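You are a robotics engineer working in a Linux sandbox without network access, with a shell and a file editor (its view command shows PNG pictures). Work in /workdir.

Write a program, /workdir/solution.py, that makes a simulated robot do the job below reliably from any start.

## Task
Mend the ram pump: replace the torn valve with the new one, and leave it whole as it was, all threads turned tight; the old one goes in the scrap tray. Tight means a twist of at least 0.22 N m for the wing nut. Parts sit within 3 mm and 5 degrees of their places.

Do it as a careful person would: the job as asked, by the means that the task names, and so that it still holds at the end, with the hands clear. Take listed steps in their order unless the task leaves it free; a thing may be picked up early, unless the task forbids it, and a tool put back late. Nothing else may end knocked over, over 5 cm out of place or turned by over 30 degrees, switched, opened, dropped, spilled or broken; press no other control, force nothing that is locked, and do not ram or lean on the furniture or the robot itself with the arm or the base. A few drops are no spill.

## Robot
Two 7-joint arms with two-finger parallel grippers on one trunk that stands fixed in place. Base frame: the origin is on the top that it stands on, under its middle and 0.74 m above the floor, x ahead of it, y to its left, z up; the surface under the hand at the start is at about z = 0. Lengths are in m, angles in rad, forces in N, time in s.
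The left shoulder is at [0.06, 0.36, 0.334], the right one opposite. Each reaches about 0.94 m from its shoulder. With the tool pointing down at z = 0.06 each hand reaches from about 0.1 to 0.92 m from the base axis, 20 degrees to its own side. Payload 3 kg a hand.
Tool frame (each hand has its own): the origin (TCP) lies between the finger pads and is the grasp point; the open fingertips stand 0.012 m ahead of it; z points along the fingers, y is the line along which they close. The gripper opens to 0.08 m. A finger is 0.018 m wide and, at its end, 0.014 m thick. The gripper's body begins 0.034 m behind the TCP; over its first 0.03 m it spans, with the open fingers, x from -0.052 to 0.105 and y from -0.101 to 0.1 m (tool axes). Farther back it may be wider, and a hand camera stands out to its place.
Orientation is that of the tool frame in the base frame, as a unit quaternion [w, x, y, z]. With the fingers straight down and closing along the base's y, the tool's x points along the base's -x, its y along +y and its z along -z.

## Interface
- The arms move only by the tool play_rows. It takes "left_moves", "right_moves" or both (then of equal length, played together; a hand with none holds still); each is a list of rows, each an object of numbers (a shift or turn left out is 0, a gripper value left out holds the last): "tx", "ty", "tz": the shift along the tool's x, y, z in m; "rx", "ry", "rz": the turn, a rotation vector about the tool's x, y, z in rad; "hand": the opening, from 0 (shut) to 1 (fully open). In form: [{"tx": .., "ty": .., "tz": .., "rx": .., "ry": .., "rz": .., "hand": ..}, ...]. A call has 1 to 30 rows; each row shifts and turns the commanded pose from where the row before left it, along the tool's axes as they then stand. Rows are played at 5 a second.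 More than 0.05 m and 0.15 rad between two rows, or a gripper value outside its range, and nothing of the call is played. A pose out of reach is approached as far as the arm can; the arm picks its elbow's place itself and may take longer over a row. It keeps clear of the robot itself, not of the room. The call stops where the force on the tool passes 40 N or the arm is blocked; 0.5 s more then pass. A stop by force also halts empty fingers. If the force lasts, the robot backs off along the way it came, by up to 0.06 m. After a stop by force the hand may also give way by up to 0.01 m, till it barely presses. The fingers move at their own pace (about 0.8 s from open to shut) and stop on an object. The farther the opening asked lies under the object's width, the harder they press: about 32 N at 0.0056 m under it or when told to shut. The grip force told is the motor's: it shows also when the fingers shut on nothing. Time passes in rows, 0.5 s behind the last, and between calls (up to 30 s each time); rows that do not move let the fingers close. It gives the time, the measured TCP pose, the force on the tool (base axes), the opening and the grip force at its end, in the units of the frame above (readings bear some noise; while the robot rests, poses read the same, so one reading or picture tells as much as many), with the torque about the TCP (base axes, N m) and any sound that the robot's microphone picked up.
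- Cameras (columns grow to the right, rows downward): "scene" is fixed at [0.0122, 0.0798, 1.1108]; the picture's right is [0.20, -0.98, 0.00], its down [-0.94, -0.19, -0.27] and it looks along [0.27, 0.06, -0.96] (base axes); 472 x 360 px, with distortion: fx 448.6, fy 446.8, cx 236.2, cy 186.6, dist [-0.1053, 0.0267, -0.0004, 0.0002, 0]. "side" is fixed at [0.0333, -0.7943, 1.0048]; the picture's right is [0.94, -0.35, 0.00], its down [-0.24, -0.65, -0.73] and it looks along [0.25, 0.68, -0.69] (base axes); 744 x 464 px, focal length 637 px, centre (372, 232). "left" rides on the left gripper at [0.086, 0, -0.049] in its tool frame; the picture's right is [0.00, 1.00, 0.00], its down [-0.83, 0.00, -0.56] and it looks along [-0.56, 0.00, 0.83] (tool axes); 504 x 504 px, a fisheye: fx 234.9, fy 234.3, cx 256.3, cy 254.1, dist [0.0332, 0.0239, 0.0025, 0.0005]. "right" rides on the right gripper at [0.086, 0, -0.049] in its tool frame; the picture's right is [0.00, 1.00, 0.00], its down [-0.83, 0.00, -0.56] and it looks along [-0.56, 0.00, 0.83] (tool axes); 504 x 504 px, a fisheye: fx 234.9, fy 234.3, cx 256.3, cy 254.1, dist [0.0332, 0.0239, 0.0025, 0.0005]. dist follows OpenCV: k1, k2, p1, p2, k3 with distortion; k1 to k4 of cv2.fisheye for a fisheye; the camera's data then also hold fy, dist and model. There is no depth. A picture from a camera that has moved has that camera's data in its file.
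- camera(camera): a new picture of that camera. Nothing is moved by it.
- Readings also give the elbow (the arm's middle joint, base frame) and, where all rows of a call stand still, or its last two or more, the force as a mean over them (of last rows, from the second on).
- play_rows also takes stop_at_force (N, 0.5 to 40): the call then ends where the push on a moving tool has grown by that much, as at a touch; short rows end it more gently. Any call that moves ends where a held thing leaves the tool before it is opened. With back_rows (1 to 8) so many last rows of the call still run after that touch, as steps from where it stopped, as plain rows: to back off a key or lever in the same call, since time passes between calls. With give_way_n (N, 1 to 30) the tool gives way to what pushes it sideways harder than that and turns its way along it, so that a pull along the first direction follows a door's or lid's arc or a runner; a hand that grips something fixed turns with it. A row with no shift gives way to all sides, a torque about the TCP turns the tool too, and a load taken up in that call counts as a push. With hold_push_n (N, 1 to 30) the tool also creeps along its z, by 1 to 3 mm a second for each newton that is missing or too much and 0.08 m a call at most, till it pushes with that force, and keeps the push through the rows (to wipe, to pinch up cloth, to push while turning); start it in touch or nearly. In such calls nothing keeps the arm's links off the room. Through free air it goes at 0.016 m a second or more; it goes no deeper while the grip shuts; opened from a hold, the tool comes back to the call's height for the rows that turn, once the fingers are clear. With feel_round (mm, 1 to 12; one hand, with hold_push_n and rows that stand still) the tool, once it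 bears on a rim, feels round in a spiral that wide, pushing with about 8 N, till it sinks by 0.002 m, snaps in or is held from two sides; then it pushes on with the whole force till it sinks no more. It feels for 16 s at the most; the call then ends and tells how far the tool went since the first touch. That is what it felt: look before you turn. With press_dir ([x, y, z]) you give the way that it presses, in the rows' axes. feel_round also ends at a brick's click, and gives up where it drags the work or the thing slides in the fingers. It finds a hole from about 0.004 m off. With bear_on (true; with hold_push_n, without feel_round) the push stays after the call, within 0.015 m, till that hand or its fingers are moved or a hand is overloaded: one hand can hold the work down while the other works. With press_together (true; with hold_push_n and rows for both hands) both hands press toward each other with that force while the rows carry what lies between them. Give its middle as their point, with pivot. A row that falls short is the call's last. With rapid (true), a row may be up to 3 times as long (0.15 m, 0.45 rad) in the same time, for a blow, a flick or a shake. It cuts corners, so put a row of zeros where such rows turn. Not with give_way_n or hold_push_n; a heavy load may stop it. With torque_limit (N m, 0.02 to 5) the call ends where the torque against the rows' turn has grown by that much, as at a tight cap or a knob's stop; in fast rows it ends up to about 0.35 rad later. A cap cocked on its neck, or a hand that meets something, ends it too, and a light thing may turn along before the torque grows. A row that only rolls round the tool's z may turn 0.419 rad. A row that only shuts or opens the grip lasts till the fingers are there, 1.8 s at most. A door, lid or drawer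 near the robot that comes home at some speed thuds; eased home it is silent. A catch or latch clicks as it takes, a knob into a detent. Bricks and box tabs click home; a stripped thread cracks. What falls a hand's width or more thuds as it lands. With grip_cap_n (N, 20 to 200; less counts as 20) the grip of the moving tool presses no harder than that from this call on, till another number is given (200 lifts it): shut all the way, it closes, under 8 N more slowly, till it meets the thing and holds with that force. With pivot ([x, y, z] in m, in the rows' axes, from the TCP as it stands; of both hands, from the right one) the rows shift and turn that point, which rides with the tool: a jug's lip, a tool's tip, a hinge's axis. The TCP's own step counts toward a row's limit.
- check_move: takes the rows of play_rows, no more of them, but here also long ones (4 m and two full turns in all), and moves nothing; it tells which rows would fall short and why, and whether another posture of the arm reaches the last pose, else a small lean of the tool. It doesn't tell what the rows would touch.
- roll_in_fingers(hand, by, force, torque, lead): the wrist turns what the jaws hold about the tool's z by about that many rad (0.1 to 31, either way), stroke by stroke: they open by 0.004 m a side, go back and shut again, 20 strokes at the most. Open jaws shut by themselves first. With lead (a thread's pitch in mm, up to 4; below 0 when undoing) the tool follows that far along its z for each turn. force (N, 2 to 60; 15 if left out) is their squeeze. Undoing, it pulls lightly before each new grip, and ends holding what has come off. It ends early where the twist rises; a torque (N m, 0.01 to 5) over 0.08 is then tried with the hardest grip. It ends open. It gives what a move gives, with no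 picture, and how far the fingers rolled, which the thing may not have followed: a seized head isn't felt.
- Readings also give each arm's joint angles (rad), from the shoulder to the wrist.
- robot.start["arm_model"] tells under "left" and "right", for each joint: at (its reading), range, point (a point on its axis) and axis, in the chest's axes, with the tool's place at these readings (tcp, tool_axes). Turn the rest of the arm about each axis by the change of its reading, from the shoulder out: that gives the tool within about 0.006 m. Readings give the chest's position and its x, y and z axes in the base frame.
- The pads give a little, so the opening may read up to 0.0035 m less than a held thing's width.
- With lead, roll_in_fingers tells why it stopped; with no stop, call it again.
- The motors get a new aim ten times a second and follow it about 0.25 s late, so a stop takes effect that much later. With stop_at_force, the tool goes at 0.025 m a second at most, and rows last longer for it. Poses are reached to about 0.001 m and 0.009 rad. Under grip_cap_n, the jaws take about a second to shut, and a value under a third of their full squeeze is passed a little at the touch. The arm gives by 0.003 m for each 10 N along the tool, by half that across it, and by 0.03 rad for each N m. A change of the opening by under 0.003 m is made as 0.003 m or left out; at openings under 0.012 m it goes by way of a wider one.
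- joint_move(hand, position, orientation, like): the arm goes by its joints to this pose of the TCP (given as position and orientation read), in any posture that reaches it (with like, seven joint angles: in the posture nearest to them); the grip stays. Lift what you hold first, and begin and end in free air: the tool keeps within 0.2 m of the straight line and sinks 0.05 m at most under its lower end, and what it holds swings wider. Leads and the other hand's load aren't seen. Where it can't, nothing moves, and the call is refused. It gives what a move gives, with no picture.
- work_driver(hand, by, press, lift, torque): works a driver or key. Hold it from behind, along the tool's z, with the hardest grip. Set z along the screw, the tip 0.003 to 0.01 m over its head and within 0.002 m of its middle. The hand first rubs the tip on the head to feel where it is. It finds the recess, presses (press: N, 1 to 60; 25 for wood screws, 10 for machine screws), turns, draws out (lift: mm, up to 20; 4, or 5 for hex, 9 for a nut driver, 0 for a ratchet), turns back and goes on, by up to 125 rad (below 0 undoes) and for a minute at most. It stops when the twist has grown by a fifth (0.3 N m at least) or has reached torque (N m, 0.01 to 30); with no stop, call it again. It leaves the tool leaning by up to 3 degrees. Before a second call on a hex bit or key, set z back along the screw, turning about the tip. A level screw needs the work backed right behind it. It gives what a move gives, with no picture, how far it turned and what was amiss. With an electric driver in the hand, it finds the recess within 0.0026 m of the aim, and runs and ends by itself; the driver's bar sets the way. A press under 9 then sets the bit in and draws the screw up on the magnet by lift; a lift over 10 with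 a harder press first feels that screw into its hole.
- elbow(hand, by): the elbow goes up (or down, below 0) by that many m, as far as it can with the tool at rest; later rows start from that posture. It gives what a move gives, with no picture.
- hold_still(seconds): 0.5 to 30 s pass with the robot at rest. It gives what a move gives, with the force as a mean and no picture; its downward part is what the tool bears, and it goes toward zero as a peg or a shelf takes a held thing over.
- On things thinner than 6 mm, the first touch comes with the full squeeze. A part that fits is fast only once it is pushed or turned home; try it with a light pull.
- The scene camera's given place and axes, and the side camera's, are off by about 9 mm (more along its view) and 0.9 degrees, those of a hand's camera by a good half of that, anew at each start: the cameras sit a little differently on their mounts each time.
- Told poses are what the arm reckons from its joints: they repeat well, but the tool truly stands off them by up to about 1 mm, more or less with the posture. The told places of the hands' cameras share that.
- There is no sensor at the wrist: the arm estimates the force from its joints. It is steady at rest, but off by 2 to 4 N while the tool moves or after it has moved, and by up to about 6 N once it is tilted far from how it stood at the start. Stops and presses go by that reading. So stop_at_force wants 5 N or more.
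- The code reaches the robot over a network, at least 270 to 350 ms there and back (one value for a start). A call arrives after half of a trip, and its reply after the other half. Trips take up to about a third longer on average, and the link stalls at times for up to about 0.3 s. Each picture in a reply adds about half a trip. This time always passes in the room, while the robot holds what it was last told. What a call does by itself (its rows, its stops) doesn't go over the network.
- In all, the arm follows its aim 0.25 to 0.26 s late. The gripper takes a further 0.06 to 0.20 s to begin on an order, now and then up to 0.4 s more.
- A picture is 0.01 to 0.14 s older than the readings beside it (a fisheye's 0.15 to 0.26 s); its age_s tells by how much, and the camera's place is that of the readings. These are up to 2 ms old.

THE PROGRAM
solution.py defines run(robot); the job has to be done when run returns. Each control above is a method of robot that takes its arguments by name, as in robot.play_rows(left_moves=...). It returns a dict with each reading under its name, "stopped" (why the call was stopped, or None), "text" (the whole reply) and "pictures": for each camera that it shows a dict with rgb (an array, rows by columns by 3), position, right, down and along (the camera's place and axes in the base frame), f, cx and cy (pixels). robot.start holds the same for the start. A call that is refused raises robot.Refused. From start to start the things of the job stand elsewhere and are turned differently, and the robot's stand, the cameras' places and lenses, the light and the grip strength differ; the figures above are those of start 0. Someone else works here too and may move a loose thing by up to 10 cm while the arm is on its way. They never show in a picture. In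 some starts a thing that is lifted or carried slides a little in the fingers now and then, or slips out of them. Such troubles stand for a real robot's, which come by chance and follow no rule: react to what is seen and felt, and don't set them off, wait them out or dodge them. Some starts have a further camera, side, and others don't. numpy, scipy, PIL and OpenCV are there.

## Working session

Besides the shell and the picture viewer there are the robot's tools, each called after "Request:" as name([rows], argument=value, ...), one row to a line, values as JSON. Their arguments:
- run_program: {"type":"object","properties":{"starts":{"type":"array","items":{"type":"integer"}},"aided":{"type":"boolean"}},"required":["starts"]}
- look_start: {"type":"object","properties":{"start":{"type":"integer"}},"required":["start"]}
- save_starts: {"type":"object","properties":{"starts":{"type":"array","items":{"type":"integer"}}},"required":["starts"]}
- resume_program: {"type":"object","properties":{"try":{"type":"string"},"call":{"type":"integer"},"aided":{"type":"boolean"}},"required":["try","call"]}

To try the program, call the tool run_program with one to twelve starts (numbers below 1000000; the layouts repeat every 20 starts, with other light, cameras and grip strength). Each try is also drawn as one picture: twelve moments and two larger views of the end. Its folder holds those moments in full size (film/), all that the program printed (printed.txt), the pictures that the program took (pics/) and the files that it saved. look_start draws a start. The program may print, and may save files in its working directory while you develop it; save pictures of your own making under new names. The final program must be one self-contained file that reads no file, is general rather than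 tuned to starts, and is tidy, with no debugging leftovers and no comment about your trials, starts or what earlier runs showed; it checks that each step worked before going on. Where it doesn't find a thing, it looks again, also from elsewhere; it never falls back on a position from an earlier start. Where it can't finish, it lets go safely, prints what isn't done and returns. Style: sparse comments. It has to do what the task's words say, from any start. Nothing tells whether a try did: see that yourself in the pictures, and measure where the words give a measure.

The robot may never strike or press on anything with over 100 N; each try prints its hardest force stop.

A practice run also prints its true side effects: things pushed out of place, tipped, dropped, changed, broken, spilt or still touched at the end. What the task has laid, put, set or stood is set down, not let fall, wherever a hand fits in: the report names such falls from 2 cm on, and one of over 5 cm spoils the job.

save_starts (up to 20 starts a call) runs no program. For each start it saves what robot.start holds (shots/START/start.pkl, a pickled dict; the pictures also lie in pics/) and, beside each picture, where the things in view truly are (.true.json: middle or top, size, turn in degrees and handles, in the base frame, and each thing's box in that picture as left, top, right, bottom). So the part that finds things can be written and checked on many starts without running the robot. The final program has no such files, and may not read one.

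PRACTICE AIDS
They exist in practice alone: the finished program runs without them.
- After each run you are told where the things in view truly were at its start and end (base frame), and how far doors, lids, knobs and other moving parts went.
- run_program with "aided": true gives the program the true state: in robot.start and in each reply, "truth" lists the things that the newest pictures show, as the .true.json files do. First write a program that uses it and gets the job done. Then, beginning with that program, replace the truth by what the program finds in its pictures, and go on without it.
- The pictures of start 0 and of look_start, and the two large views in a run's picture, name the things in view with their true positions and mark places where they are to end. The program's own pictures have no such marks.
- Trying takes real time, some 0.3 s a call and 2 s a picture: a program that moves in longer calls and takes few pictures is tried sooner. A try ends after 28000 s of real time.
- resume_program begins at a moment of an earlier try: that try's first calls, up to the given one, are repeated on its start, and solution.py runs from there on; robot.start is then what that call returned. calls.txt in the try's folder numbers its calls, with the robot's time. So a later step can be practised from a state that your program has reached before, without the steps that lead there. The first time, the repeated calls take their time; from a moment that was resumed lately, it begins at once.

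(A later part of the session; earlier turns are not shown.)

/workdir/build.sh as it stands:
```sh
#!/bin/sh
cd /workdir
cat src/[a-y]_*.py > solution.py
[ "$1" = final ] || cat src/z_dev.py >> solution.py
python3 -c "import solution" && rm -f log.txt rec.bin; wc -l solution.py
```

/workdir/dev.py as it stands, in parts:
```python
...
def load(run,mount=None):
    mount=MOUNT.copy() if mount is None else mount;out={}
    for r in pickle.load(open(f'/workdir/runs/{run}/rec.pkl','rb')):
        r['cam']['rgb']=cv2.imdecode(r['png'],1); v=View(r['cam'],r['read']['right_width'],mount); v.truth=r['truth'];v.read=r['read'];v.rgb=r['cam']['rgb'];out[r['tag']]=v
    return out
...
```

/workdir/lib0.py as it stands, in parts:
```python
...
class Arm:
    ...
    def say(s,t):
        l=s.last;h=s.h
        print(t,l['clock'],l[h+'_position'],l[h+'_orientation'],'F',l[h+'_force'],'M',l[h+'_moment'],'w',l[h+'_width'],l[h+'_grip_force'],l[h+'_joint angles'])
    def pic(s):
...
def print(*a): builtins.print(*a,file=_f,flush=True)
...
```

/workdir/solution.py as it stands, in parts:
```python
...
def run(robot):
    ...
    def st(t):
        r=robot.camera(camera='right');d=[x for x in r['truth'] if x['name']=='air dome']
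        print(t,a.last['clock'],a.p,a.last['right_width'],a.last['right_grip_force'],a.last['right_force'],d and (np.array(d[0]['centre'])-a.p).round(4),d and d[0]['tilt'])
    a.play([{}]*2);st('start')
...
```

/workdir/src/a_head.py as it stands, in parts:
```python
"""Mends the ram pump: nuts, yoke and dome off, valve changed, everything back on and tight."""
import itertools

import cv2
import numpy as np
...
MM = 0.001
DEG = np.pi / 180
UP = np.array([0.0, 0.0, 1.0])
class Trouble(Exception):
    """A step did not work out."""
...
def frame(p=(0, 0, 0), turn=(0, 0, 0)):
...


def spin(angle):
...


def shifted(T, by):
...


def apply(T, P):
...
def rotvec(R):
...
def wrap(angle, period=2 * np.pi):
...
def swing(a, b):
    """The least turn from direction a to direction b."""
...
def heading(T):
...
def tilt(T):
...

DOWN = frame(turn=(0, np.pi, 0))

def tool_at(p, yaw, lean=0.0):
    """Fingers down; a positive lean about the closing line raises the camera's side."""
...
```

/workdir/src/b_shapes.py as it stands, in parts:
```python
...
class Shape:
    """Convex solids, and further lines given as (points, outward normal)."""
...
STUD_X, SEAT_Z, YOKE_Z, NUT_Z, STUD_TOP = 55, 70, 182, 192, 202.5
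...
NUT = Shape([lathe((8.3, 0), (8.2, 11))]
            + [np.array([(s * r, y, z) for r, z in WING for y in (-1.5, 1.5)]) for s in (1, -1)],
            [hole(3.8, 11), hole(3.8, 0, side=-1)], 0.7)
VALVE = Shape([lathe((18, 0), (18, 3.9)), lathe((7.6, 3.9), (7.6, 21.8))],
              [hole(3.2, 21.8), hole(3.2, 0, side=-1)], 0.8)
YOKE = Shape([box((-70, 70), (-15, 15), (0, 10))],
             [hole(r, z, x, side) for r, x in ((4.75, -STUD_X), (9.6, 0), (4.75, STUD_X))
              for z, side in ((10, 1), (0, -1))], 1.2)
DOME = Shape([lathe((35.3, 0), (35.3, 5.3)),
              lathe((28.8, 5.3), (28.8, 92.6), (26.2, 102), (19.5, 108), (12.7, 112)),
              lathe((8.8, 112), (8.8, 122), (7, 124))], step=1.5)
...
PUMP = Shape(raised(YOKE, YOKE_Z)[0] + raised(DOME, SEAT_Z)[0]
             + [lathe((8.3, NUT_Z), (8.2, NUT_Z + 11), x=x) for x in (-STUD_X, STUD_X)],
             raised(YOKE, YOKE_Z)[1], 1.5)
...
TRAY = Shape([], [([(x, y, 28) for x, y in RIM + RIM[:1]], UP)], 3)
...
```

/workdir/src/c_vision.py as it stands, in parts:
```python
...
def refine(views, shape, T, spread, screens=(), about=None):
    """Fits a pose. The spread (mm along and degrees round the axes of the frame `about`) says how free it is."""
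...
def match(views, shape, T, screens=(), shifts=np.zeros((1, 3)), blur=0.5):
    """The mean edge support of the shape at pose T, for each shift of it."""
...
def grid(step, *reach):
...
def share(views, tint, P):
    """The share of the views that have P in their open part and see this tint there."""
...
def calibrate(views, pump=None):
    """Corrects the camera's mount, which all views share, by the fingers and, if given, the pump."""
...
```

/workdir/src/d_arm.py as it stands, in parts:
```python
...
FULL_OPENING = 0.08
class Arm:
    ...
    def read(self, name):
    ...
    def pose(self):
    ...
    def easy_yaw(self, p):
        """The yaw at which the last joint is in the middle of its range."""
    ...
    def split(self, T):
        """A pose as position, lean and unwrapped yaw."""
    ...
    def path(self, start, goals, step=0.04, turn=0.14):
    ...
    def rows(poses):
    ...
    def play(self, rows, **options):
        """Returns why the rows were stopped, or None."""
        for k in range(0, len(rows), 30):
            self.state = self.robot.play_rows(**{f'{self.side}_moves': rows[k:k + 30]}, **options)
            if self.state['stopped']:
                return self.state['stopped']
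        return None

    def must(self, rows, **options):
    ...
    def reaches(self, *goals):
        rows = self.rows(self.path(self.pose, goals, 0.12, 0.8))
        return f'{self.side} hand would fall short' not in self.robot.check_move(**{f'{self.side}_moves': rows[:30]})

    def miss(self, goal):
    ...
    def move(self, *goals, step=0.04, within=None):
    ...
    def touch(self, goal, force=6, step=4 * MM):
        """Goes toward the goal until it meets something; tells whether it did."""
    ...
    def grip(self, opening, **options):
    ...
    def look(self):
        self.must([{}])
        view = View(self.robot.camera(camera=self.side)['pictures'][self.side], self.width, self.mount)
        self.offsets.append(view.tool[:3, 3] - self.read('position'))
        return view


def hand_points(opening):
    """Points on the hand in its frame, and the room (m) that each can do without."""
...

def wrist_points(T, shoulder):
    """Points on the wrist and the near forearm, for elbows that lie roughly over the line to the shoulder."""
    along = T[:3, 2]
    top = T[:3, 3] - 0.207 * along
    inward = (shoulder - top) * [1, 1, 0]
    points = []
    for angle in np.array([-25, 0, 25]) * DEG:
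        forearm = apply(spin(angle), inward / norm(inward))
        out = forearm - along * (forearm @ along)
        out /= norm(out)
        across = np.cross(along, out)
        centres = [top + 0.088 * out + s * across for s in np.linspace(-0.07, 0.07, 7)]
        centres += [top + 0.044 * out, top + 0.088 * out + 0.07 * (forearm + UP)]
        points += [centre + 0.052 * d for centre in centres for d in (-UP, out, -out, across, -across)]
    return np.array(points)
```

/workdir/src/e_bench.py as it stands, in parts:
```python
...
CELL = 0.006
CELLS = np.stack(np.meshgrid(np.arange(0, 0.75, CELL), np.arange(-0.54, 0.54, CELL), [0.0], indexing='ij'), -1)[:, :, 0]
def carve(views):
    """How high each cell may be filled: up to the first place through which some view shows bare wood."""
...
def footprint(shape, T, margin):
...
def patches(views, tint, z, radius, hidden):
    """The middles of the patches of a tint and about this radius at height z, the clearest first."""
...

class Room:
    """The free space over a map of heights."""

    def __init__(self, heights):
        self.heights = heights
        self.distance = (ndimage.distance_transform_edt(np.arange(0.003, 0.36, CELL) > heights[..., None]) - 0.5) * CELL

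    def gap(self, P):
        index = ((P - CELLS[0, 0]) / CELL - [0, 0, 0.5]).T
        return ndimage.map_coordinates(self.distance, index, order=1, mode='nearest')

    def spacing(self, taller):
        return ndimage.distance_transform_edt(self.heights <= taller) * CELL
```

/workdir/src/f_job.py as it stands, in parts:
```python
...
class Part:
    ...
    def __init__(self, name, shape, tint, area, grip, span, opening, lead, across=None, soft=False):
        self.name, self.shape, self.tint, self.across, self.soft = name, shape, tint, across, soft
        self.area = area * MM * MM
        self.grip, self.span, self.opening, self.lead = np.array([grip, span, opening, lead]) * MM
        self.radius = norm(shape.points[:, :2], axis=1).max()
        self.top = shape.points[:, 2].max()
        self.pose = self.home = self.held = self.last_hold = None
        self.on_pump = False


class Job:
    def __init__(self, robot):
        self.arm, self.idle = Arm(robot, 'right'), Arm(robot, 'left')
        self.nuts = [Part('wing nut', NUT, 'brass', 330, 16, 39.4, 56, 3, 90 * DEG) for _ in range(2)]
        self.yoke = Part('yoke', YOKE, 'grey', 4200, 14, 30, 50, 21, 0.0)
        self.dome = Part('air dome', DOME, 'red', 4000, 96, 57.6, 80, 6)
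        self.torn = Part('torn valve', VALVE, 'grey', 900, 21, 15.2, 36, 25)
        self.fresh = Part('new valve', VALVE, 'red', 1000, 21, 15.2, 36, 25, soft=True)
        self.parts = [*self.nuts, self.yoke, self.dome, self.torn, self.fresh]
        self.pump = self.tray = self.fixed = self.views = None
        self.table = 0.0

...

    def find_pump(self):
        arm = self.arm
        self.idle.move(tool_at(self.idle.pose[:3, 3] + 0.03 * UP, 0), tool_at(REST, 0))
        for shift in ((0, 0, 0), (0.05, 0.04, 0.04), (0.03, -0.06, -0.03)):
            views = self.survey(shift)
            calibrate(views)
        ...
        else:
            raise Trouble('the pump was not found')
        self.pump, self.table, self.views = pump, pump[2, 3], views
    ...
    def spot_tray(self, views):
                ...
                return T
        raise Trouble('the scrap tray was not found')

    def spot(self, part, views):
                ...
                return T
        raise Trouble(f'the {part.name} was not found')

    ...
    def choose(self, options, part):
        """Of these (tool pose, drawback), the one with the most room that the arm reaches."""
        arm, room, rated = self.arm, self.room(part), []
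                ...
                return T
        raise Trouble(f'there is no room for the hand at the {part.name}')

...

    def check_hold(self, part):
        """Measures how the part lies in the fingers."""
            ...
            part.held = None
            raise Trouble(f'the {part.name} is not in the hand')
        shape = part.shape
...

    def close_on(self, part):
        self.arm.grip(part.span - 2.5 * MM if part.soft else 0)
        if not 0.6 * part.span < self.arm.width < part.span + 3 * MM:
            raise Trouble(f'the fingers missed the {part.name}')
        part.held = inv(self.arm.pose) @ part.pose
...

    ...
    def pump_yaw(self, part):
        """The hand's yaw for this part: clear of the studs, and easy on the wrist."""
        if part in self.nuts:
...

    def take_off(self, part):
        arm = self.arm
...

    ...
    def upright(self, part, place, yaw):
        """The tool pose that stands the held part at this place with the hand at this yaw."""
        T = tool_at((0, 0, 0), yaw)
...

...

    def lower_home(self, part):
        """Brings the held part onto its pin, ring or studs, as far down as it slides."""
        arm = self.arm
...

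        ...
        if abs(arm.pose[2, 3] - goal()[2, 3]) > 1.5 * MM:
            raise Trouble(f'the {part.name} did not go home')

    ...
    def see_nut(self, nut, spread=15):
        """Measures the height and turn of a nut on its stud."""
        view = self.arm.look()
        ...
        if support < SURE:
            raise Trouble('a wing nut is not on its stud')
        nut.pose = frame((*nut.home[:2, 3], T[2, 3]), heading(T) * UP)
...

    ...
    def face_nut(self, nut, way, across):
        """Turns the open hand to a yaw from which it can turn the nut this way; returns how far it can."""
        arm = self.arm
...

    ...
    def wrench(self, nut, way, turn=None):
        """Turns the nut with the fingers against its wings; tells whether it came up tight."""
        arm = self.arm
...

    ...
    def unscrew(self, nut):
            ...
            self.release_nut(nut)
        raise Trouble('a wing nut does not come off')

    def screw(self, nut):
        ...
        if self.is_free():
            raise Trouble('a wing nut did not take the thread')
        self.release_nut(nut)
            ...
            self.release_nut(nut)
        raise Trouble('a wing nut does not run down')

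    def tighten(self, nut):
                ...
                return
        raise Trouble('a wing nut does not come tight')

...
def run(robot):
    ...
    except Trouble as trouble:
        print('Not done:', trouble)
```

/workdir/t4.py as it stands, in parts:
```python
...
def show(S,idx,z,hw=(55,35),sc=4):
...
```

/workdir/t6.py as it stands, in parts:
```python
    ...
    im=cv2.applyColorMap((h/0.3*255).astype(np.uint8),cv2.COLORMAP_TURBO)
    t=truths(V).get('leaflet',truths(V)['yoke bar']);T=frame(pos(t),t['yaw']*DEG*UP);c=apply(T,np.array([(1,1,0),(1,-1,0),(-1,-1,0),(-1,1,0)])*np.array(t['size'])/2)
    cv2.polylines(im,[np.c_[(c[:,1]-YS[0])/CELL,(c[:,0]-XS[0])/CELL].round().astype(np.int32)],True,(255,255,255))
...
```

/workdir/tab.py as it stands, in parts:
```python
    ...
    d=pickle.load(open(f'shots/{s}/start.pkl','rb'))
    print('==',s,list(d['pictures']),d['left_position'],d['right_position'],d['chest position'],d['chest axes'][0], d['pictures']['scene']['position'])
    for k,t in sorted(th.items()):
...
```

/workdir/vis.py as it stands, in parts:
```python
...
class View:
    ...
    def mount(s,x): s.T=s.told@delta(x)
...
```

```bash
cd /workdir && mkdir -p old && cp -r src old/v1 && rm src/f_job.py && python3 - <<'EOF'
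s=open('src/a_head.py').read()
s=s.replace("import itertools\n","import itertools\nfrom collections import namedtuple\n")
s=s.replace('''DOWN = frame''','''def apart(a, b):
    return norm((np.asarray(a) - b)[..., :2], axis=-1)


def foot(points):
    return np.r_[(points[:, :2].min(0) + points[:, :2].max(0)) / 2, points[:, 2].min()]


DOWN = frame''')
open('src/a_head.py','w').write(s)
s=open('src/b_shapes.py').read()
a=s.index('STUDS = '); b=s.index('PUMP = ')
s=s[:a]+s[b:]
open('src/b_shapes.py','w').write(s)
s=open('src/d_arm.py').read()
s=s.replace('''        rows = self.rows(self.path(self.pose, goals, 0.12, 0.8))
''','''        rows = self.rows(self.path(self.pose, goals[:-2:1 + len(goals) // 14] + goals[-2:], 0.2, 0.8))
''')
a=s.index('def wrist_points')
s=s[:a]+'''def wrist_points(T, shoulder):
    """Points on the wrist and the near forearm, for elbows that lie roughly over the line to the shoulder."""
    along = T[:3, 2]
    top = T[:3, 3] - 0.207 * along
    angles = np.arctan2(*(shoulder - top)[1::-1]) + np.array([-25, 0, 25]) * DEG
    forearm = np.c_[np.cos(angles), np.sin(angles), np.zeros(3)]
    out = forearm - np.outer(forearm @ along, along)
    out /= norm(out, axis=1, keepdims=True)
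    across = np.cross(along, out)
    centres = [0.088 * out + s * across for s in np.linspace(-0.07, 0.07, 7)] + [0.044 * out, 0.088 * out + 0.07 * (forearm + UP)]
    return top + np.vstack([centre + 0.052 * d for centre in centres for d in (-UP, out, -out, across, -across)])
'''
open('src/d_arm.py','w').write(s)
s=open('src/e_bench.py').read()
a=s.index('class Room')
s=s[:a]+'''class Room:
    """The free space over a map of heights."""

    def __init__(self, heights):
        self.distance = (ndimage.distance_transform_edt(np.arange(0.003, 0.36, CELL) > heights[..., None]) - 0.5) * CELL

    def gap(self, P):
        index = np.moveaxis((P - CELLS[0, 0]) / CELL - [0, 0, 0.5], -1, 0)
        return ndimage.map_coordinates(self.distance, index, order=1, mode='nearest')
'''
open('src/e_bench.py','w').write(s)
EOF
cat > src/f_parts.py <<'EOF'


# ---------------------------------------------------------------- the loose things

Grip = namedtuple('Grip', 'height span opening')


class Part:
    """patch: height and radius of its tint; grips: standing and lying; lead: how far it slides onto its place (all mm).
    rests: pitch and roll at which it may lie; across: the hand's yaw to it, None if it is round (degrees)."""

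    def __init__(self, name, shape, tint, patch, grips=(), lead=0, rests=(), across=None, soft=False):
        self.name, self.shape, self.tint, self.rests, self.across, self.soft = name, shape, tint, rests, across, soft
        self.patch, self.lead = np.array(patch) * MM, lead * MM
        self.grips = [Grip(*np.array(grip) * MM) for grip in grips]
        self.radius = norm(shape.points[:, :2], axis=1).max()
        self.pose = self.home = self.grip = self.held = self.last_hold = None
        self.on_pump = self.straight = False

    def points(self, T=None):
        return apply(self.pose if T is None else T, self.shape.points)

    def resting(self, p):
        """Every way in which it may stand or lie on the place p."""
        step = 6 if self.radius > 0.03 else 12
        poses = [frame(p, yaw * DEG * UP) for yaw in ([0] if self.across is None else range(0, 180, step))]
        for pitch, roll in self.rests:
            T = frame(turn=(0, pitch * DEG, 0)) @ spin(roll * DEG)
            T = shifted(T, -foot(self.points(T)))
            poses += [frame(p, yaw * DEG * UP) @ T for yaw in range(0, 360, step if pitch < 180 else 360)]
        return poses


def wing_nut():
    return Part('wing nut', NUT, 'brass', (10, 18), [(15, 39.4, 56)], 3, [(90, 72), (90, 90), (90, 108)], 90)


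def valve(name, tint, soft):
    return Part(name, VALVE, tint, (4, 26), [(19.5, 15.2, 36), (2, 36, 54)], 25, [(120, 0), (180, 0)], soft=soft)
EOF
cat > src/g_job.py <<'EOF'


# ---------------------------------------------------------------- the job

PITCH = 1.25 * MM
TIGHT = 0.55
SURE = 0.42
SURVEY = (((0.32, -0.22, 0.42), 0), ((0.28, 0.08, 0.42), 0), ((0.40, 0.12, 0.42), 170), ((0.42, -0.20, 0.42), 170))
SURVEY_SHIFTS = ((0, 0, 0), (0.08, 0.05, 0.02), (0.03, -0.08, -0.03))
REST = (0.36, 0.60, 0.50)
LEANS = np.array([0, 15, -15, 30, -24, 42, 52]) * DEG


class Job:
    def __init__(self, robot):
        self.arm, self.idle = Arm(robot, 'right'), Arm(robot, 'left')
        self.nuts = [wing_nut(), wing_nut()]
        self.yoke = Part('yoke', YOKE, 'grey', (8, 50), [(13.5, 30, 50)], 21, across=0)
        self.dome = Part('air dome', DOME, 'red', (30, 50), [(92.5, 57.6, 80), (80, 57.6, 80)], 6, [(94, 0)])
        self.torn, self.fresh = valve('torn valve', 'grey', False), valve('new valve', 'red', True)
        self.tray = Part('scrap tray', TRAY, 'grey', (20, 60), across=0)
        self.parts = [*self.nuts, self.yoke, self.dome, self.torn, self.fresh]
        self.pump = self.fixed = None
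        self.table = 0.0

    # ---- finding things

    def survey(self, shift):
        self.arm.rise(max(0, 0.36 - self.arm.pose[2, 3]), step=0.04)
        views = []
        for p, yaw in SURVEY:
            self.arm.move(tool_at(np.add(p, shift), yaw * DEG))
            views.append(self.arm.look())
        return views

    def circle(self, p, height):
        """Views of a place from three sides, from this height or as near as there is room."""
        arm, room, views = self.arm, self.room(), []
        p = p + (p - arm.shoulder) * max(0.31 / apart(p, arm.shoulder) - 1, 0)
        side = 1 if arm.split(arm.pose)[6] > arm.easy_yaw(arm.pose[:3, 3]) else -1
        for turn in (80, 0, -80):
            T = tool_at((*p[:2], height), arm.easy_yaw(p) + side * turn * DEG)
            T[2, 3] = max(height, self.headroom(T, room))
            if arm.reaches(*self.route(T, room)):
                self.travel(T)
                views.append(arm.look())
        return views

    def find_pump(self):
        arm = self.arm
        self.idle.move(tool_at(self.idle.pose[:3, 3] + 0.03 * UP, 0), tool_at(REST, 0))
        for shift in SURVEY_SHIFTS:
            views = self.survey(shift)
            calibrate(views)
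            red = share(views, 'red', CELLS[:, :, None] + np.arange(0.09, 0.175, 0.02)[:, None] * UP).mean(2)
            red = ndimage.gaussian_filter(red, 2)
            if red.max() < 0.3:
                continue
            spot = CELLS[np.unravel_index(red.argmax(), red.shape)]
            for z, yaw, opening in ((0.38, 75, 0.08), (0.27, 75, 0.04), (0.27, -15, 0.02), (0.27, -105, 0.06), (0.38, -105, 0.08)):
                arm.move(tool_at(spot + z * UP, arm.easy_yaw(spot) + yaw * DEG))
                arm.grip(opening)
                views.append(arm.look())
            close = views[-4:-1]
            pump, _ = search(close, PUMP, [frame(spot, a * UP) for a in np.arange(0, 180, 4) * DEG], grid(2, 16, 16, 0),
                             lambda T: refine(close, PUMP, T, (4, 4, 3, 0, 0, 3)), blur=3, tries=2)
            pump = calibrate(views, calibrate(views, pump))
            if match(close, PUMP, pump)[0] > SURE:
                self.pump, self.table = pump, pump[2, 3]
                return views
        raise Trouble('the pump was not found')

    def take_stock(self):
        views = self.find_pump()
        places = [(-STUD_X, NUT_Z), (STUD_X, NUT_Z), (0, YOKE_Z), (0, SEAT_Z), (0, SEAT_Z), (0, SEAT_Z)]
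        for part, (x, z) in zip(self.parts, places):
            part.home = self.pump @ frame((x * MM, 0, z * MM))
            if part is not self.fresh:
                part.pose, part.on_pump = part.home, True
        self.chart(views)
        for part in (self.fresh, self.tray):
            views = views + self.hunt(part, views)
        self.chart(views)

    def near_pump(self, x, y):
        local = abs(apply(inv(self.pump), CELLS))
        return (local[..., 0] < x) & (local[..., 1] < y)

    def known(self, but=None):
        return [p for p in self.parts if p is not but and p.pose is not None and p.held is None]

    def locate(self, part, views, p):
        """Searches round p for the part in any attitude."""
        big = part.radius > 0.03
        shifts = grid(3, 27, 27, 0) if big else grid(2, 16, 16, 0)
        T, support = search(views, part.shape, part.resting((*p[:2], self.table)), shifts,
                            lambda T: refine(views, part.shape, T, (3, 3, 3, 4, 4, 4)), blur=3 if big else 1.5, tries=6)
        if tilt(T) < 6 * DEG and abs(T[2, 3] - self.table) < 2.5 * MM:
            T = refine(views, part.shape, self.standing(T), (2, 2, 0, 0, 0, 2))
        return T if support > SURE else None

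    def standing(self, T):
        return frame((*T[:2, 3], self.table), heading(T) * UP)

    def seen_on_pump(self, part):
        """Looks whether the part is on its pin, ring or studs, home or not."""
        views = self.circle(part.home[:3, 3], 0.25)
        turns = range(0, 180, 10) if part in self.nuts else [0]
        T, support = search(views, part.shape, [part.home @ spin(a * DEG) for a in turns], grid(1, 3, 3, 16) + 0.015 * UP,
                            lambda T: refine(views, part.shape, T, (1, 1, 2, 2, 2, 3)), blur=1)
        if support > SURE:
            part.pose, part.on_pump = T, True
        return part.on_pump

    def hunt(self, part, views=None):
        """Finds a thing: in the given views or round the hand, then over the whole bench. Returns close views of it."""
        here = self.arm.pose[:3, 3]
        if views is None and part.home is not None and apart(here, self.pump[:3, 3]) < 0.13 and self.seen_on_pump(part):
            return []
        hidden = self.near_pump(0.04, 0.04) | (apart(CELLS, self.arm.shoulder) > 0.85)
        for base in (self.arm.shoulder, self.idle.shoulder):
            hidden |= apart(CELLS, base - [0.06, 0, 0]) < 0.15
        for other in self.known():
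            hidden |= footprint(other.shape, other.pose, 0.004) & (not other.on_pump)
        for shift in (None, *SURVEY_SHIFTS):
            views = (views or self.circle(here, 0.2)) if shift is None else self.survey(shift)
            for p in patches(views, part.tint, *part.patch, hidden)[:4]:
                close = self.circle(p, 0.15)
                part.pose = self.locate(part, close, p) if close else None
                if part.pose is not None:
                    return close
        raise Trouble(f'the {part.name} was not found')

    def confirm(self, part, views):
        """Checks that a thing lies about where it should, and corrects its place."""
        screens = [(other.shape, other.pose) for other in self.known(part)]
        screens += [(load.shape, views[-1].tool @ load.held) for load in self.parts if load.held is not None]
        T, support = search(views, part.shape, [part.pose], grid(1, 6, 6, 0),
                            lambda T: refine(views, part.shape, T, (2, 2, 0, 0, 0, 3), screens), screens, blur=1, tries=2)
        part.pose = T if support > SURE else None
        if part.pose is None:
            raise Trouble(f'the {part.name} is not where it should be')

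    # ---- moving about

    def chart(self, views):
        """Maps whatever stands about besides the loose things."""
        heights = carve(views)
        for part in (self.fresh, self.tray):
            if part.pose is not None:
                heights[footprint(part.shape, part.pose, 0.018)] = 0
        for base in (self.arm.shoulder, self.idle.shoulder):
            heights[apart(CELLS, base) < 0.15] = 0
        # Thin tops such as a spout do not show, so whatever else stands there counts as tall.
        heights[(heights > 0.03) & (heights < 0.19) & ~self.near_pump(0.16, 0.07) & (CELLS[..., 0] > 0.1)] = 0.19
        core = self.near_pump(0.075, 0.06)
        heights[core] = np.minimum(heights[core], 0.096)
        for nut in self.nuts:
            heights[apart(CELLS, nut.home[:3, 3]) < 0.0045] = STUD_TOP * MM
        self.fixed = heights

    def heights(self, but=None):
        heights = self.fixed
        if self.tray.pose is not None:
            inside = footprint(TRAY, self.tray.pose, 0.003)
            heights = np.maximum(heights, (inside & ~ndimage.binary_erosion(inside, iterations=2)) * 0.029)
        for part in self.known(but):
            heights = np.maximum(heights, footprint(part.shape, part.pose, 0) * part.points()[:, 2].max())
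        return heights

    def room(self, but=None):
        return Room(self.heights(but))

    def outline(self, T, opening):
        """Points on the hand and the wrist, and the room that each can do without."""
        hand, grace = hand_points(opening)
        wrist = wrist_points(T, self.arm.shoulder)
        return np.vstack([apply(T, hand), wrist]), np.r_[grace, np.zeros(len(wrist))]

    def headroom(self, T, room):
        """The height from which on the hand, turned as in T, passes freely with its load."""
        points, grace = self.outline(T, self.arm.width)
        for part in self.parts:
            if part.held is not None:
                load = part.points(T @ part.held)[::20]
                points, grace = np.vstack([points, load]), np.r_[grace, np.full(len(load), 0.012)]
        points = points - T[2, 3] * UP
        levels = np.arange(0, 0.42, 0.007)
        blocked = (room.gap(points + levels[:, None, None] * UP) + grace).min(1) < 0.02
        return max(self.table + 0.05 - points[:, 2].min(), levels[blocked].max(initial=0) + 0.007)

    def route(self, goal, room):
        """The lowest free way: straight across, or out between the pump's studs."""
        here = self.arm.pose
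        ways = [[goal]] + [[shifted(end, side * self.pump[:3, 1]), goal] for end in (here, goal) for side in (0.1, -0.1)
                           if apart(end[:3, 3], self.pump[:3, 3]) < 0.02 < apart(here[:3, 3], goal[:3, 3])]
        routes = []
        for way in ways:
            poses = self.arm.path(here, way, 0.03)
            need = ndimage.maximum_filter1d([self.headroom(T, room) for T in poses], 3)
            need[[0, -1]] = np.maximum(need[[0, -1]], [here[2, 3], goal[2, 3]])
            z = np.minimum(np.maximum.accumulate(need), np.maximum.accumulate(need[::-1])[::-1])
            routes.append((z.sum() + 10 * z.max(), [shifted(T, (h - T[2, 3]) * UP) for T, h in zip(poses, z)]))
        return min(routes, key=lambda pair: pair[0])[1] + [goal]

    def travel(self, goal, within=None):
        first, *across, last = self.route(goal, self.room())
        if self.arm.miss(first) > 2 * MM:
            self.arm.move(first)
        self.arm.move(*across)
        if self.arm.miss(last) > (within or 2 * MM):
            self.arm.move(last, step=0.025, within=within)

    def choose(self, options, part):
        """Of these (tool pose, drawback), the one with the most room that the arm reaches."""
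        arm, room, rated = self.arm, self.room(part), []
        for T, drawback in options:
            x = arm.split(T)
            twist = abs(x[6] - arm.easy_yaw(x[:3]))
            points, grace = self.outline(T, part.grip.opening)
            points = points - np.array([0, 0.05, 0.1])[:, None, None] * T[:3, 2]
            gap = np.minimum(room.gap(points) + grace, points[..., 2] - self.table + 2.5 * grace).min()
            wrist = norm(points[:, -135:].mean(1) - arm.shoulder, axis=1).min()
            if gap > 2 * MM and twist < 150 * DEG:
                cost = 60 * max(0.025 - gap, 0) + 40 * max(0.24 - wrist, 0) + norm(x[3:6]) + 0.05 * twist ** 2
                rated.append((cost + drawback, T))
        for _, T in sorted(rated, key=lambda pair: pair[0])[:40]:
            if arm.reaches(*self.route(T, room), T @ frame((0, 0, -0.1))):
                return T
        raise Trouble(f'there is no room for the hand at the {part.name}')

    # ---- taking things

    def check_hold(self, part):
        """Measures how the part lies in the fingers, and whether that is straight enough to fit it."""
        view = self.arm.look()
        if view.width < 0.4 * part.grip.span:
            raise Trouble(f'the {part.name} is not in the hand')
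        shape, tool = part.shape, view.tool
        if part.soft:
            squash = inv(part.held[:3, :3]) @ np.diag([1, min(1, view.width / part.grip.span), 1]) @ part.held[:3, :3]
            shape = Shape([c @ squash for c in shape.solids], [(c @ squash, n) for c, n in shape.lines])
        T = refine([view], shape, tool @ part.held, (1, 0.5, 0.1, 0.1, 0.3, 0.1), about=tool)
        support = match([view], shape, T)[0]
        pitched = [tool @ frame(turn=(0, a * DEG, 0)) @ part.held for a in range(-48, 49, 8)]
        slid, better = search([view], shape, pitched, (grid(1.5, 9, 0, 12) + 0.006 * UP) @ tool[:3, :3].T,
                              lambda T: refine([view], shape, T, (1.5, 0.3, 1.5, 0.3, 3, 1), about=tool))
        if better > max(support + 0.08, SURE):
            T, support = slid, better
        if support > SURE:
            part.held = inv(tool) @ T
        off = apply(part.held, part.grip.height * UP)
        part.straight = support > SURE and tilt(DOWN @ part.held) < 3 * DEG and abs(off[0]) < 3 * MM and abs(off[2]) < 5 * MM
        return support, better, inv(tool) @ slid

    def close_on(self, part):
        span = part.grip.span
        self.arm.grip(span - 2.5 * MM if part.soft else 0)
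        if not 0.6 * span < self.arm.width < span + 3 * MM:
            raise Trouble(f'the fingers missed the {part.name}')
        part.held = inv(self.arm.pose) @ part.pose
        part.held[1, 3] = -part.grip.height * part.held[1, 2]

    def grasp(self, part, T):
        if self.arm.touch(T, 8) and self.arm.miss(T) > 2 * MM:
            raise Trouble(f'the fingers met something at the {part.name}')
        self.arm.move(T, within=0.4 * MM)
        self.close_on(part)

    def pump_yaw(self, part):
        """The hand's yaw for this part: clear of the studs, and easy on the wrist."""
        if part in self.nuts:
            return self.arm.easy_yaw(part.home[:3, 3]) + 90 * DEG
        yaw = heading(self.pump) - (0 if part is self.yoke else 35 * DEG)
        easy = self.arm.easy_yaw(self.pump[:3, 3])
        return easy + wrap(yaw - easy, np.pi)

    def take_off(self, part):
        arm, part.grip = self.arm, part.grips[0]
        if part in self.nuts:
            self.unscrew(part)
        else:
            T = tool_at(apply(part.pose, part.grip.height * UP), self.pump_yaw(part))
            arm.grip(part.grip.opening)
            self.travel(shifted(T, 0.035 * UP), within=0.5 * MM)
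            self.grasp(part, T)
        part.on_pump = False
        arm.rise(part.lead + 0.012, step=0.005)
        self.check_hold(part)

    def holds(self, part):
        """The tool poses that grip the part as it stands or lies, each with its drawback."""
        axis, lying = part.pose[:3, 2], tilt(part.pose) > 35 * DEG
        part.grip = part.grips[-1 if lying else 0]
        contact, ground = apply(part.pose, part.grip.height * UP), part.points()[:, 2].min()
        if part.across is None and abs(axis[2]) > np.cos(35 * DEG):
            yaws = np.arange(0, 360, 15) * DEG
        else:
            yaws = (np.arctan2(axis[1], axis[0]) if lying else heading(part.pose) + part.across * DEG) + np.array([0, np.pi])
        for yaw, lean in itertools.product(yaws, LEANS):
            dip = (12 * np.cos(lean) + 9 * abs(np.sin(lean))) * MM
            T = tool_at((*contact[:2], max(contact[2] - 0.012, ground + 1.3 * MM) + dip), yaw, lean)
            held = inv(T) @ part.pose
            if lying:
                # The hand can lean farther with its camera up than down to stand the part up.
                yield T, 3 * max(tilt(DOWN @ held) - (LEANS.max() if held[0, 2] > 0 else -LEANS.min()), 0)
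            else:
                yield T, 0 if part.last_hold is None else 0.4 * min(norm(rotvec(inv(held) @ part.last_hold)), 1)

    def pick_up(self, part):
        arm, views = self.arm, []
        hold = inv(part.pose) @ self.choose(list(self.holds(part)), part)
        arm.grip(part.grip.opening)
        self.travel(part.pose @ hold @ frame((0, 0, -0.1)))
        for back in (0.1, 0.045):
            arm.move(part.pose @ hold @ frame((0, 0, -back)))
            views.append(arm.look())
            self.confirm(part, views)
        self.grasp(part, part.pose @ hold)
        arm.rise(0.025, step=0.005)
        self.check_hold(part)

    # ---- putting things down

    def upright(self, part, place, yaw):
        """The tool pose that stands the held part at this place with the hand at this yaw."""
        T = tool_at((0, 0, 0), yaw)
        T = frame(turn=swing((T @ part.held)[:3, 2], UP)) @ T
        return shifted(T, place - (T @ part.held)[:3, 3])

    def underside(self, part, T):
        low = foot(part.points(T @ part.held))
        low[2] = min(low[2], apply(T, hand_points(self.arm.width)[0])[:, 2].min())
        return low

    def stances(self, part, place):
        """Tool poses that bring the held part down on this place."""
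        for yaw in np.arange(0, 360, 15) * DEG:
            for T in [self.upright(part, place, yaw)] + [tool_at(place, yaw, lean) for lean in LEANS[1:]]:
                yield shifted(T, place - self.underside(part, T))

    def parking(self, part):
        """Two free places with room for the hand, not far from it and the pump."""
        heights = self.heights(part)
        if self.tray.pose is not None:
            heights = np.maximum(heights, footprint(TRAY, self.tray.pose, 0) * 0.029)
        low, tall = (ndimage.distance_transform_edt(heights <= h) * CELL for h in (0.005, 0.05))
        lack = np.maximum(0.14 - tall, (0.16 if part is self.dome else part.radius + 0.055) - low)
        cost = np.maximum(lack, 0) + 0.04 * (apart(CELLS, self.pump[:3, 3]) + apart(CELLS, self.arm.pose[:3, 3]))
        reach, (x, y, _) = apart(CELLS, self.arm.shoulder), np.moveaxis(CELLS, 2, 0)
        cost[(reach < 0.34) | (reach > 0.7) | (x < 0.17) | (x > 0.6) | (y < -0.42) | (apart(CELLS, self.idle.shoulder) < 0.28)] = 9
        for _ in range(2):
            place = CELLS[np.unravel_index(cost.argmin(), cost.shape)]
            yield place + self.table * UP, cost.min()
            cost[apart(CELLS, place) < 0.12] = 9

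    def let_go(self, part):
        part.pose, part.last_hold, part.held = self.arm.pose @ part.held, part.held, None
        self.arm.grip(part.grip.opening)

    def set_down(self, part, goal):
        arm, ground = self.arm, self.underside(part, goal)[2]
        self.check_hold(part)
        for _ in range(3):
            arm.touch(shifted(goal, -0.008 * UP), 6, 3 * MM)
            if self.underside(part, arm.pose)[2] < ground + 3 * MM:
                break
        self.let_go(part)
        arm.move(arm.pose @ frame((0, 0, -0.05)), step=0.02)
        part.pose = frame((*part.pose[:2, 3], ground), heading(part.pose) * UP)
        self.confirm(part, [arm.look()])

    def park(self, part):
        goal = self.choose([(T, 3 * tilt(T @ part.held) + 10 * cost) for place, cost in self.parking(part)
                            for T in self.stances(part, place)], part)
        self.travel(shifted(goal, 0.03 * UP))
        self.set_down(part, goal)

    def discard(self, part):
        tray = self.tray
        if tray.pose is None:
            self.hunt(tray)
        hold = inv(tray.pose) @ self.choose([(T, 4 * abs(x)) for x in (0, -0.025, 0.025)
                                             for T in self.stances(part, apply(tray.pose, (x, 0, 0.004)))], part)
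        for height in (0.09, 0.04):
            self.travel(shifted(tray.pose @ hold, height * UP))
            self.confirm(tray, [self.arm.look()])
        self.set_down(part, tray.pose @ hold)

    def lower_home(self, part):
        """Brings the held part onto its pin, ring or studs, as far down as it slides."""
        arm = self.arm
        place = part.home[:3, 3] + (7.5 * MM * UP if part in self.nuts else 0)

        def goal():
            return self.upright(part, place, self.pump_yaw(part))
        self.travel(shifted(goal(), (part.lead + 0.012) * UP), within=0.5 * MM)
        self.check_hold(part)
        if not part.straight:
            raise Trouble(f'the {part.name} has slid in the fingers')
        arm.move(shifted(goal(), (part.lead + 0.003) * UP), within=0.25 * MM)
        arm.touch(shifted(goal(), -0.004 * UP), 7, 2 * MM)
        if arm.pose[2, 3] - goal()[2, 3] > 1.5 * MM:
            arm.play([{}] * 5, hold_push_n=8, feel_round=3)
        if abs(arm.pose[2, 3] - goal()[2, 3]) > 1.5 * MM:
            raise Trouble(f'the {part.name} did not go home')

    def fit(self, part):
        if not part.straight:
            return self.park(part)
        self.lower_home(part)
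        if part in self.nuts:
            return self.screw(part)
        self.let_go(part)
        part.pose, part.on_pump = part.home, True
        self.arm.rise(0.04, step=0.02)
        self.confirm(part, [self.arm.look()])

    # ---- the wing nuts

    def see_nut(self, nut, spread=15):
        """Measures the height and turn of a nut on its stud."""
        view = self.arm.look()
        poses = [nut.pose @ spin(a * DEG) for a in np.arange(-spread, spread + 1, 5)]
        T, support = search([view], NUT, poses, grid(0.5, 0, 0, 2),
                            lambda T: refine([view], NUT, T, (0.1, 0.1, 1, 0, 0, 4)), blur=1, tries=2)
        if support < SURE:
            raise Trouble('a wing nut is not on its stud')
        nut.pose = frame((*nut.home[:2, 3], T[2, 3]), heading(T) * UP)
        return T[2, 3] - nut.home[2, 3]

    def roll(self, angle, pace=0.4):
        n = int(abs(angle) / pace) + 1
        return [dict(rz=float(-angle / n))] * n

    def face_nut(self, nut, way, across):
        """Turns the open hand to a yaw from which it can turn the nut this way; returns how far it can."""
        arm = self.arm
        easy = arm.easy_yaw(nut.home[:3, 3])
        yaw = easy - way * 65 * DEG + wrap(heading(nut.pose) + across - easy + way * 65 * DEG, np.pi)
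        if abs(yaw - arm.split(arm.pose)[6]) > 8 * DEG:
            arm.must(self.roll(yaw - arm.split(arm.pose)[6]))
        arm.move(tool_at(nut.pose[:3, 3] + nut.grip.height * UP, yaw), within=0.6 * MM)
        return easy + way * 90 * DEG - yaw

    def stroke(self, nut, way):
        turn = self.face_nut(nut, way, 90 * DEG)
        self.close_on(nut)
        self.turn_held(nut, turn)

    def turn_held(self, nut, turn, press=0.0):
        rise = turn / (2 * np.pi) * PITCH
        self.arm.must([dict(tz=float(press - rise / 2))] + self.roll(turn))
        nut.pose = shifted(nut.pose @ spin(turn), rise * UP)

    def is_free(self):
        z = self.arm.pose[2, 3]
        self.arm.must([dict(tz=-3 * MM)])
        return self.arm.pose[2, 3] - z > 1.6 * MM

    def release_nut(self, nut):
        nut.held = None
        self.arm.grip(nut.grip.opening)

    def wrench(self, nut, way, turn=None):
        """Turns the nut with the fingers against its wings; tells whether it came up tight."""
        arm = self.arm
        room = self.face_nut(nut, way, 0)
        start, slack = arm.split(arm.pose)[6], way * 47 * DEG
        arm.grip(0.025)
        arm.must(self.roll(0.7 * slack))
        rest = 0.3 * slack + (room if turn is None else turn)
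        tight = arm.play(self.roll(rest, 0.11), torque_limit=TIGHT if way < 0 else 1.2)
        turned = arm.split(arm.pose)[6] - start - slack
        twist = arm.read('moment')[2]
        arm.must(self.roll(-0.4 * slack))
        twist -= arm.read('moment')[2]
        arm.grip(nut.grip.opening)
        nut.pose = shifted(nut.pose @ spin(turned), turned / (2 * np.pi) * PITCH * UP)
        return bool(tight) and twist > 0.7 * TIGHT

    def reach_nut(self, nut):
        arm, nut.grip = self.arm, nut.grips[0]
        arm.grip(nut.grip.opening)
        easy = arm.easy_yaw(nut.home[:3, 3])
        self.travel(tool_at(nut.home[:3, 3] + 0.06 * UP, easy + wrap(heading(nut.pose) + 90 * DEG - easy, np.pi)))
        height = self.see_nut(nut, 90)
        arm.move(tool_at(nut.pose[:3, 3] + nut.grip.height * UP, arm.split(arm.pose)[6]), step=0.015)
        return height

    def unscrew(self, nut):
        if self.reach_nut(nut) < 1 * MM:
            self.wrench(nut, 1, 60 * DEG)
        for _ in range(24):
            self.face_nut(nut, 1, 90 * DEG)
            height = self.see_nut(nut)
            self.stroke(nut, 1)
            if height > 4.5 * MM and self.is_free():
                return
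            self.release_nut(nut)
        raise Trouble('a wing nut does not come off')

    def screw(self, nut):
        nut.pose = self.arm.pose @ nut.held
        self.turn_held(nut, -np.pi, 0.5 * MM)
        if self.is_free():
            raise Trouble('a wing nut did not take the thread')
        nut.on_pump = True
        for _ in range(24):
            self.release_nut(nut)
            self.face_nut(nut, -1, 90 * DEG)
            if self.see_nut(nut) < 1.1 * MM:
                return
            self.stroke(nut, -1)
        raise Trouble('a wing nut does not run down')

    def tighten(self, nut):
        self.reach_nut(nut)
        if not any(self.wrench(nut, -1) for _ in range(6)):
            raise Trouble('a wing nut does not come tight')
        self.face_nut(nut, -1, 90 * DEG)
        return self.see_nut(nut) < 1 * MM

    # ---- the whole of it

    def aside(self, part):
        return not part.on_pump and apart(part.pose[:3, 3], self.pump[:3, 3]) > 0.1

    def scrapped(self, part):
        if self.tray.pose is None:
            return False
        return (abs(apply(inv(self.tray.pose), foot(part.points()))) < [0.055, 0.04, 0.01]).all()

    def fitted(self, part):
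        if not part.on_pump or norm((part.pose - part.home)[:3, 3]) > 2 * MM or tilt(part.pose) > 3 * DEG:
            return False
        return part not in self.nuts or self.tighten(part)

    def recover(self, part):
        """After a mishap: keeps the part if it is still in the hand, else backs away to look for it."""
        arm = self.arm
        if part.held is not None and not part.on_pump and arm.width > 0.4 * part.grip.span:
            if not arm.touch(shifted(arm.pose, 0.03 * UP), 15):
                return self.check_hold(part)
        part.pose = part.held = None
        part.on_pump = False
        if part.grip is not None:
            arm.grip(max(part.grip.opening, min(arm.width, FULL_OPENING)))
        arm.move(arm.pose @ frame((0, 0, -0.04)), step=0.02)

    def handle(self, part, deliver, done):
        """Fetches the part from wherever it is and delivers it, until that is done."""
        for _ in range(36):
            try:
                if part.held is not None:
                    deliver(part)
                elif part.pose is None:
                    self.hunt(part)
                elif done(part):
                    return
                elif part.on_pump:
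                    self.take_off(part)
                else:
                    self.pick_up(part)
            except Trouble as trouble:
                print('Trying again:', trouble)
                self.recover(part)
        raise Trouble(f'the {part.name} keeps going wrong')

    def mend(self):
        self.take_stock()
        for part in (*self.nuts, self.yoke, self.dome):
            self.handle(part, self.park, self.aside)
        self.handle(self.torn, self.discard, self.scrapped)
        for part in (self.fresh, self.dome, self.yoke, *self.nuts, self.nuts[0]):
            self.handle(part, self.fit, self.fitted)
        self.arm.rise(0.1, step=0.04)
        self.arm.look()


def run(robot):
    try:
        Job(robot).mend()
    except Trouble as trouble:
        print('Not done:', trouble)
EOF
cat > src/z_dev.py <<'EOF'


# ======================= development harness (never shipped) =======================
import pickle as _pk, time as _tm, traceback as _tb, builtins as _bi, os as _os, json as _js
_f = open('log.txt', 'w'); _rec = open('rec.bin', 'wb'); _S = dict(n=0, depth=0, truth={}, clock=0, job=None, pics=0, step=0, q=0, trouble=0)
_CFG = _js.load(open('/workdir/cfg.json')) if _os.path.exists('/workdir/cfg.json') else {}
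np.set_printoptions(precision=1, suppress=True, linewidth=250)
def _log(*a): _bi.print('%4d %4.0f' % (_S['n'], _S['clock']), ' ' * _S['depth'], *a, file=_f, flush=True)
def _p(T): return 'None' if T is None else '(%.1f %.1f %.1f y%.0f t%.1f)' % (*(T[:3, 3] * 1e3), heading(T) / DEG, tilt(T) / DEG)
def _h(T): return 'held(%.1f %.1f %.1f lean %.1f %.1f)' % (*(T[:3, 3] * 1e3), np.arctan2(T[0, 2], -T[2, 2]) / DEG, np.arcsin(T[1, 2]) / DEG)
_NAMES = {'wing nut': 'wing nut', 'yoke': 'yoke bar', 'air dome': 'air dome', 'torn valve': 'torn', 'new valve': 'new valve', 'scrap tray': 'scrap tray'}
def _true(part, T):
    c = [t for t in _S.get('now') or [] if _NAMES[part.name] in t['name'] and 'centre' in t]
    if not c or T is None: return ''
    mid = apply(T, (0, 0, part.shape.points[:, 2].max() / 2)); t = min(c, key=lambda t: norm(mid - t['centre']))
    return 'TRUE-est %s tilt %s/%.0f' % ((np.array(t['centre']) - mid) * 1e3, t.get('tilt'), tilt(T) / DEG)
class _Stop(Exception): pass
class _Proxy:
    def __init__(s, r): s.r = r; s.start = r.start; s.Refused = r.Refused
    def __getattr__(s, name):
        def call(**k):
            _S['n'] += 1; r = getattr(s.r, name)(**k); _S['clock'] = r.get('clock', _S['clock'])
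            if name == 'camera':
                _S['now'] = r.get('truth'); p = dict(r['pictures'][k['camera']]); p.pop('rgb'); j = _S['job']
                _pk.dump(dict(n=_S['n'], cam=p, truth=r.get('truth'), width=j.arm.width, mount=j.arm.mount.copy(), pump=j.pump, tray=j.tray.pose,
                              parts=[(q.name, q.pose, q.held, q.on_pump) for q in j.parts], stack=[f.name for f in _tb.extract_stack()][-9:]), _rec); _rec.flush()
                for t in r.get('truth') or []:
                    if t['name'] in ('tin oiler', 'leaflet', 'scrap tray', 'new valve'):
                        c = np.array(t.get('centre', t.get('top'))); o = _S['truth'].get(t['name']); _S['truth'][t['name']] = c
                        if o is not None and norm(o - c) > 0.004 and (t['name'] != 'new valve' or j.fresh.held is None and j.fresh.last_hold is None): _log('!! MOVED', t['name'], o * 1e3, c * 1e3)
            elif name == 'play_rows':
                extra = [l for l in r['text'].split('\n') if l and not l.startswith(('left', 'right', 'chest', 'clock', 'truth'))]
                o = {a: b for a, b in k.items() if 'moves' not in a}
                if r['stopped'] or o or any('sound' in e or 'hear' in e for e in extra):
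                    _log('.', o, 'z%.1f' % (r['right_position'][2] * 1e3), 'F', r['right_force'], 'Mz', r['right_moment'][2], 'w', r['right_width'], ' | '.join(extra).replace('(right hand): the force on the tool changed by as much as was asked', 'TOUCH').split('; the commanded')[0][:200])
            return r
        return call
def _wrap(name, show=None, enter=False):
    f = getattr(Job, name, None)
    if f is None: return
    def g(self, *a, **k):
        part = a[0] if a and isinstance(a[0], Part) else None
        if enter and _S['depth'] == 0:
            _pk.dump(dict(step=_S['step'], pump=self.pump, fixed=self.fixed, table=self.table, mount=self.arm.mount, offsets=self.arm.offsets,
                          parts=[{k: v for k, v in q.__dict__.items() if k not in ('shape', 'grips', 'grip')} | {'gi': None if q.grip is None else q.grips.index(q.grip)} for q in self.parts + [self.tray]]), open('state_%d.pkl' % _S['n'], 'wb'))
        if enter: _log('>', name, part.name if part else ''); _S['depth'] += 1
        try: r = f(self, *a, **k)
        except Trouble as e:
            if not getattr(e, 'seen', 0):
                _log('!! TROUBLE in', name, ':', str(e)[:130], '| q%.2f tool' % _S['q'], _p(self.arm.pose), 'w', self.arm.width); e.seen = 1; _S['trouble'] += 1
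                if _S['trouble'] > _CFG.get('troubles', 6): raise _Stop()
            raise
        finally: _S['depth'] -= enter
        if show: _log(name, show(self, part, r))
        return r
    setattr(Job, name, g)
for _n in ('take_off', 'pick_up', 'fit', 'discard', 'recover', 'screw', 'tighten'): _wrap(_n, None, True)
_wrap('park', lambda j, p, r: _p(p.pose), True)
_wrap('hunt', lambda j, p, r: '%s pump=%s %s' % (_p(p.pose), p.on_pump, _true(p, p.pose)), True)
_wrap('locate', lambda j, p, r: '%s q%.2f' % (_p(r), _S['q']))
_wrap('seen_on_pump', lambda j, p, r: '%s q%.2f' % (r, _S['q']))
_wrap('confirm', lambda j, p, r: '%s q%.2f %s' % (p.name, _S['q'], _true(p, p.pose)))
_wrap('find_pump', lambda j, p, r: _p(j.pump))
_wrap('choose', lambda j, p, r: '%s' % (j.arm.split(r) * np.r_[1e3, 1e3, 1e3, [1 / DEG] * 4]))
_wrap('check_hold', lambda j, p, r: '%s q%.2f alt %.2f %s %s w%.1f %s' % (_h(p.held), r[0], r[1], _h(r[2]), 'ok' if p.straight else 'CROOKED', j.arm.width * 1e3, _true(p, j.arm.pose @ p.held)))
_wrap('close_on', lambda j, p, r: '%s w%.1f g%.0f F%s' % (_h(p.held), j.arm.width * 1e3, j.arm.read('grip_force'), j.arm.read('force')))
_wrap('see_nut', lambda j, p, r: 'h%.2f y%.1f q%.2f %s' % (r * 1e3, heading(p.pose) / DEG, _S['q'], _true(p, p.pose)))
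_wrap('is_free', lambda j, p, r: '%s F%s' % (r, j.arm.read('force')))
_wrap('wrench', lambda j, p, r: '%s y%.1f Mz %s' % (r, heading(p.pose) / DEG, j.arm.read('moment')[2]))
_wrap('lower_home', lambda j, p, r: 'off home %s F%s' % (((j.arm.pose @ p.held)[:3, 3] - p.home[:3, 3]) * 1e3, j.arm.read('force')))
_search = search
def search(*a, **k):
    r = _search(*a, **k); _S['q'] = r[1]; return r
_init, _handle, _stock = Job.__init__, Job.handle, Job.take_stock
def _new(self, robot): _init(self, robot); _S['job'] = self
def _hd(self, *a):
    _S['step'] += 1
    if _S['step'] > _CFG.get('last', 99): raise _Stop()
    if _S['step'] >= _S.get('skip', 0): _handle(self, *a)
def _st(self):
    if 'state' not in _CFG: return _stock(self)
    d = _pk.load(open(_CFG['state'], 'rb')); _S['skip'] = d['step']; _S['n'] = int(_CFG['state'].split('_')[-1][:-4])
    self.pump, self.fixed, self.table, self.arm.offsets = d['pump'], d['fixed'], d['table'], d['offsets']; self.arm.mount[:] = d['mount']
    for q, s in zip(self.parts + [self.tray], d['parts']):
        for k in ('pose', 'home', 'held', 'last_hold', 'on_pump', 'straight'): setattr(q, k, s[k])
        q.grip = None if s['gi'] is None else q.grips[s['gi']]
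    if 'then' in _CFG: exec(open(_CFG['then']).read(), globals(), dict(self=self))
Job.__init__, Job.handle, Job.take_stock = _new, _hd, _st
_run = run
def run(robot):
    t0 = _tm.process_time()
    try: _run(_Proxy(robot))
    except _Stop: _log('STOPPED by harness')
    except Exception: _log(_tb.format_exc()); raise
    _log('END cpu %.0f' % (_tm.process_time() - t0))
EOF
echo '{"troubles":4}' > cfg.json; ./build.sh
```

```text
1252 solution.py
```

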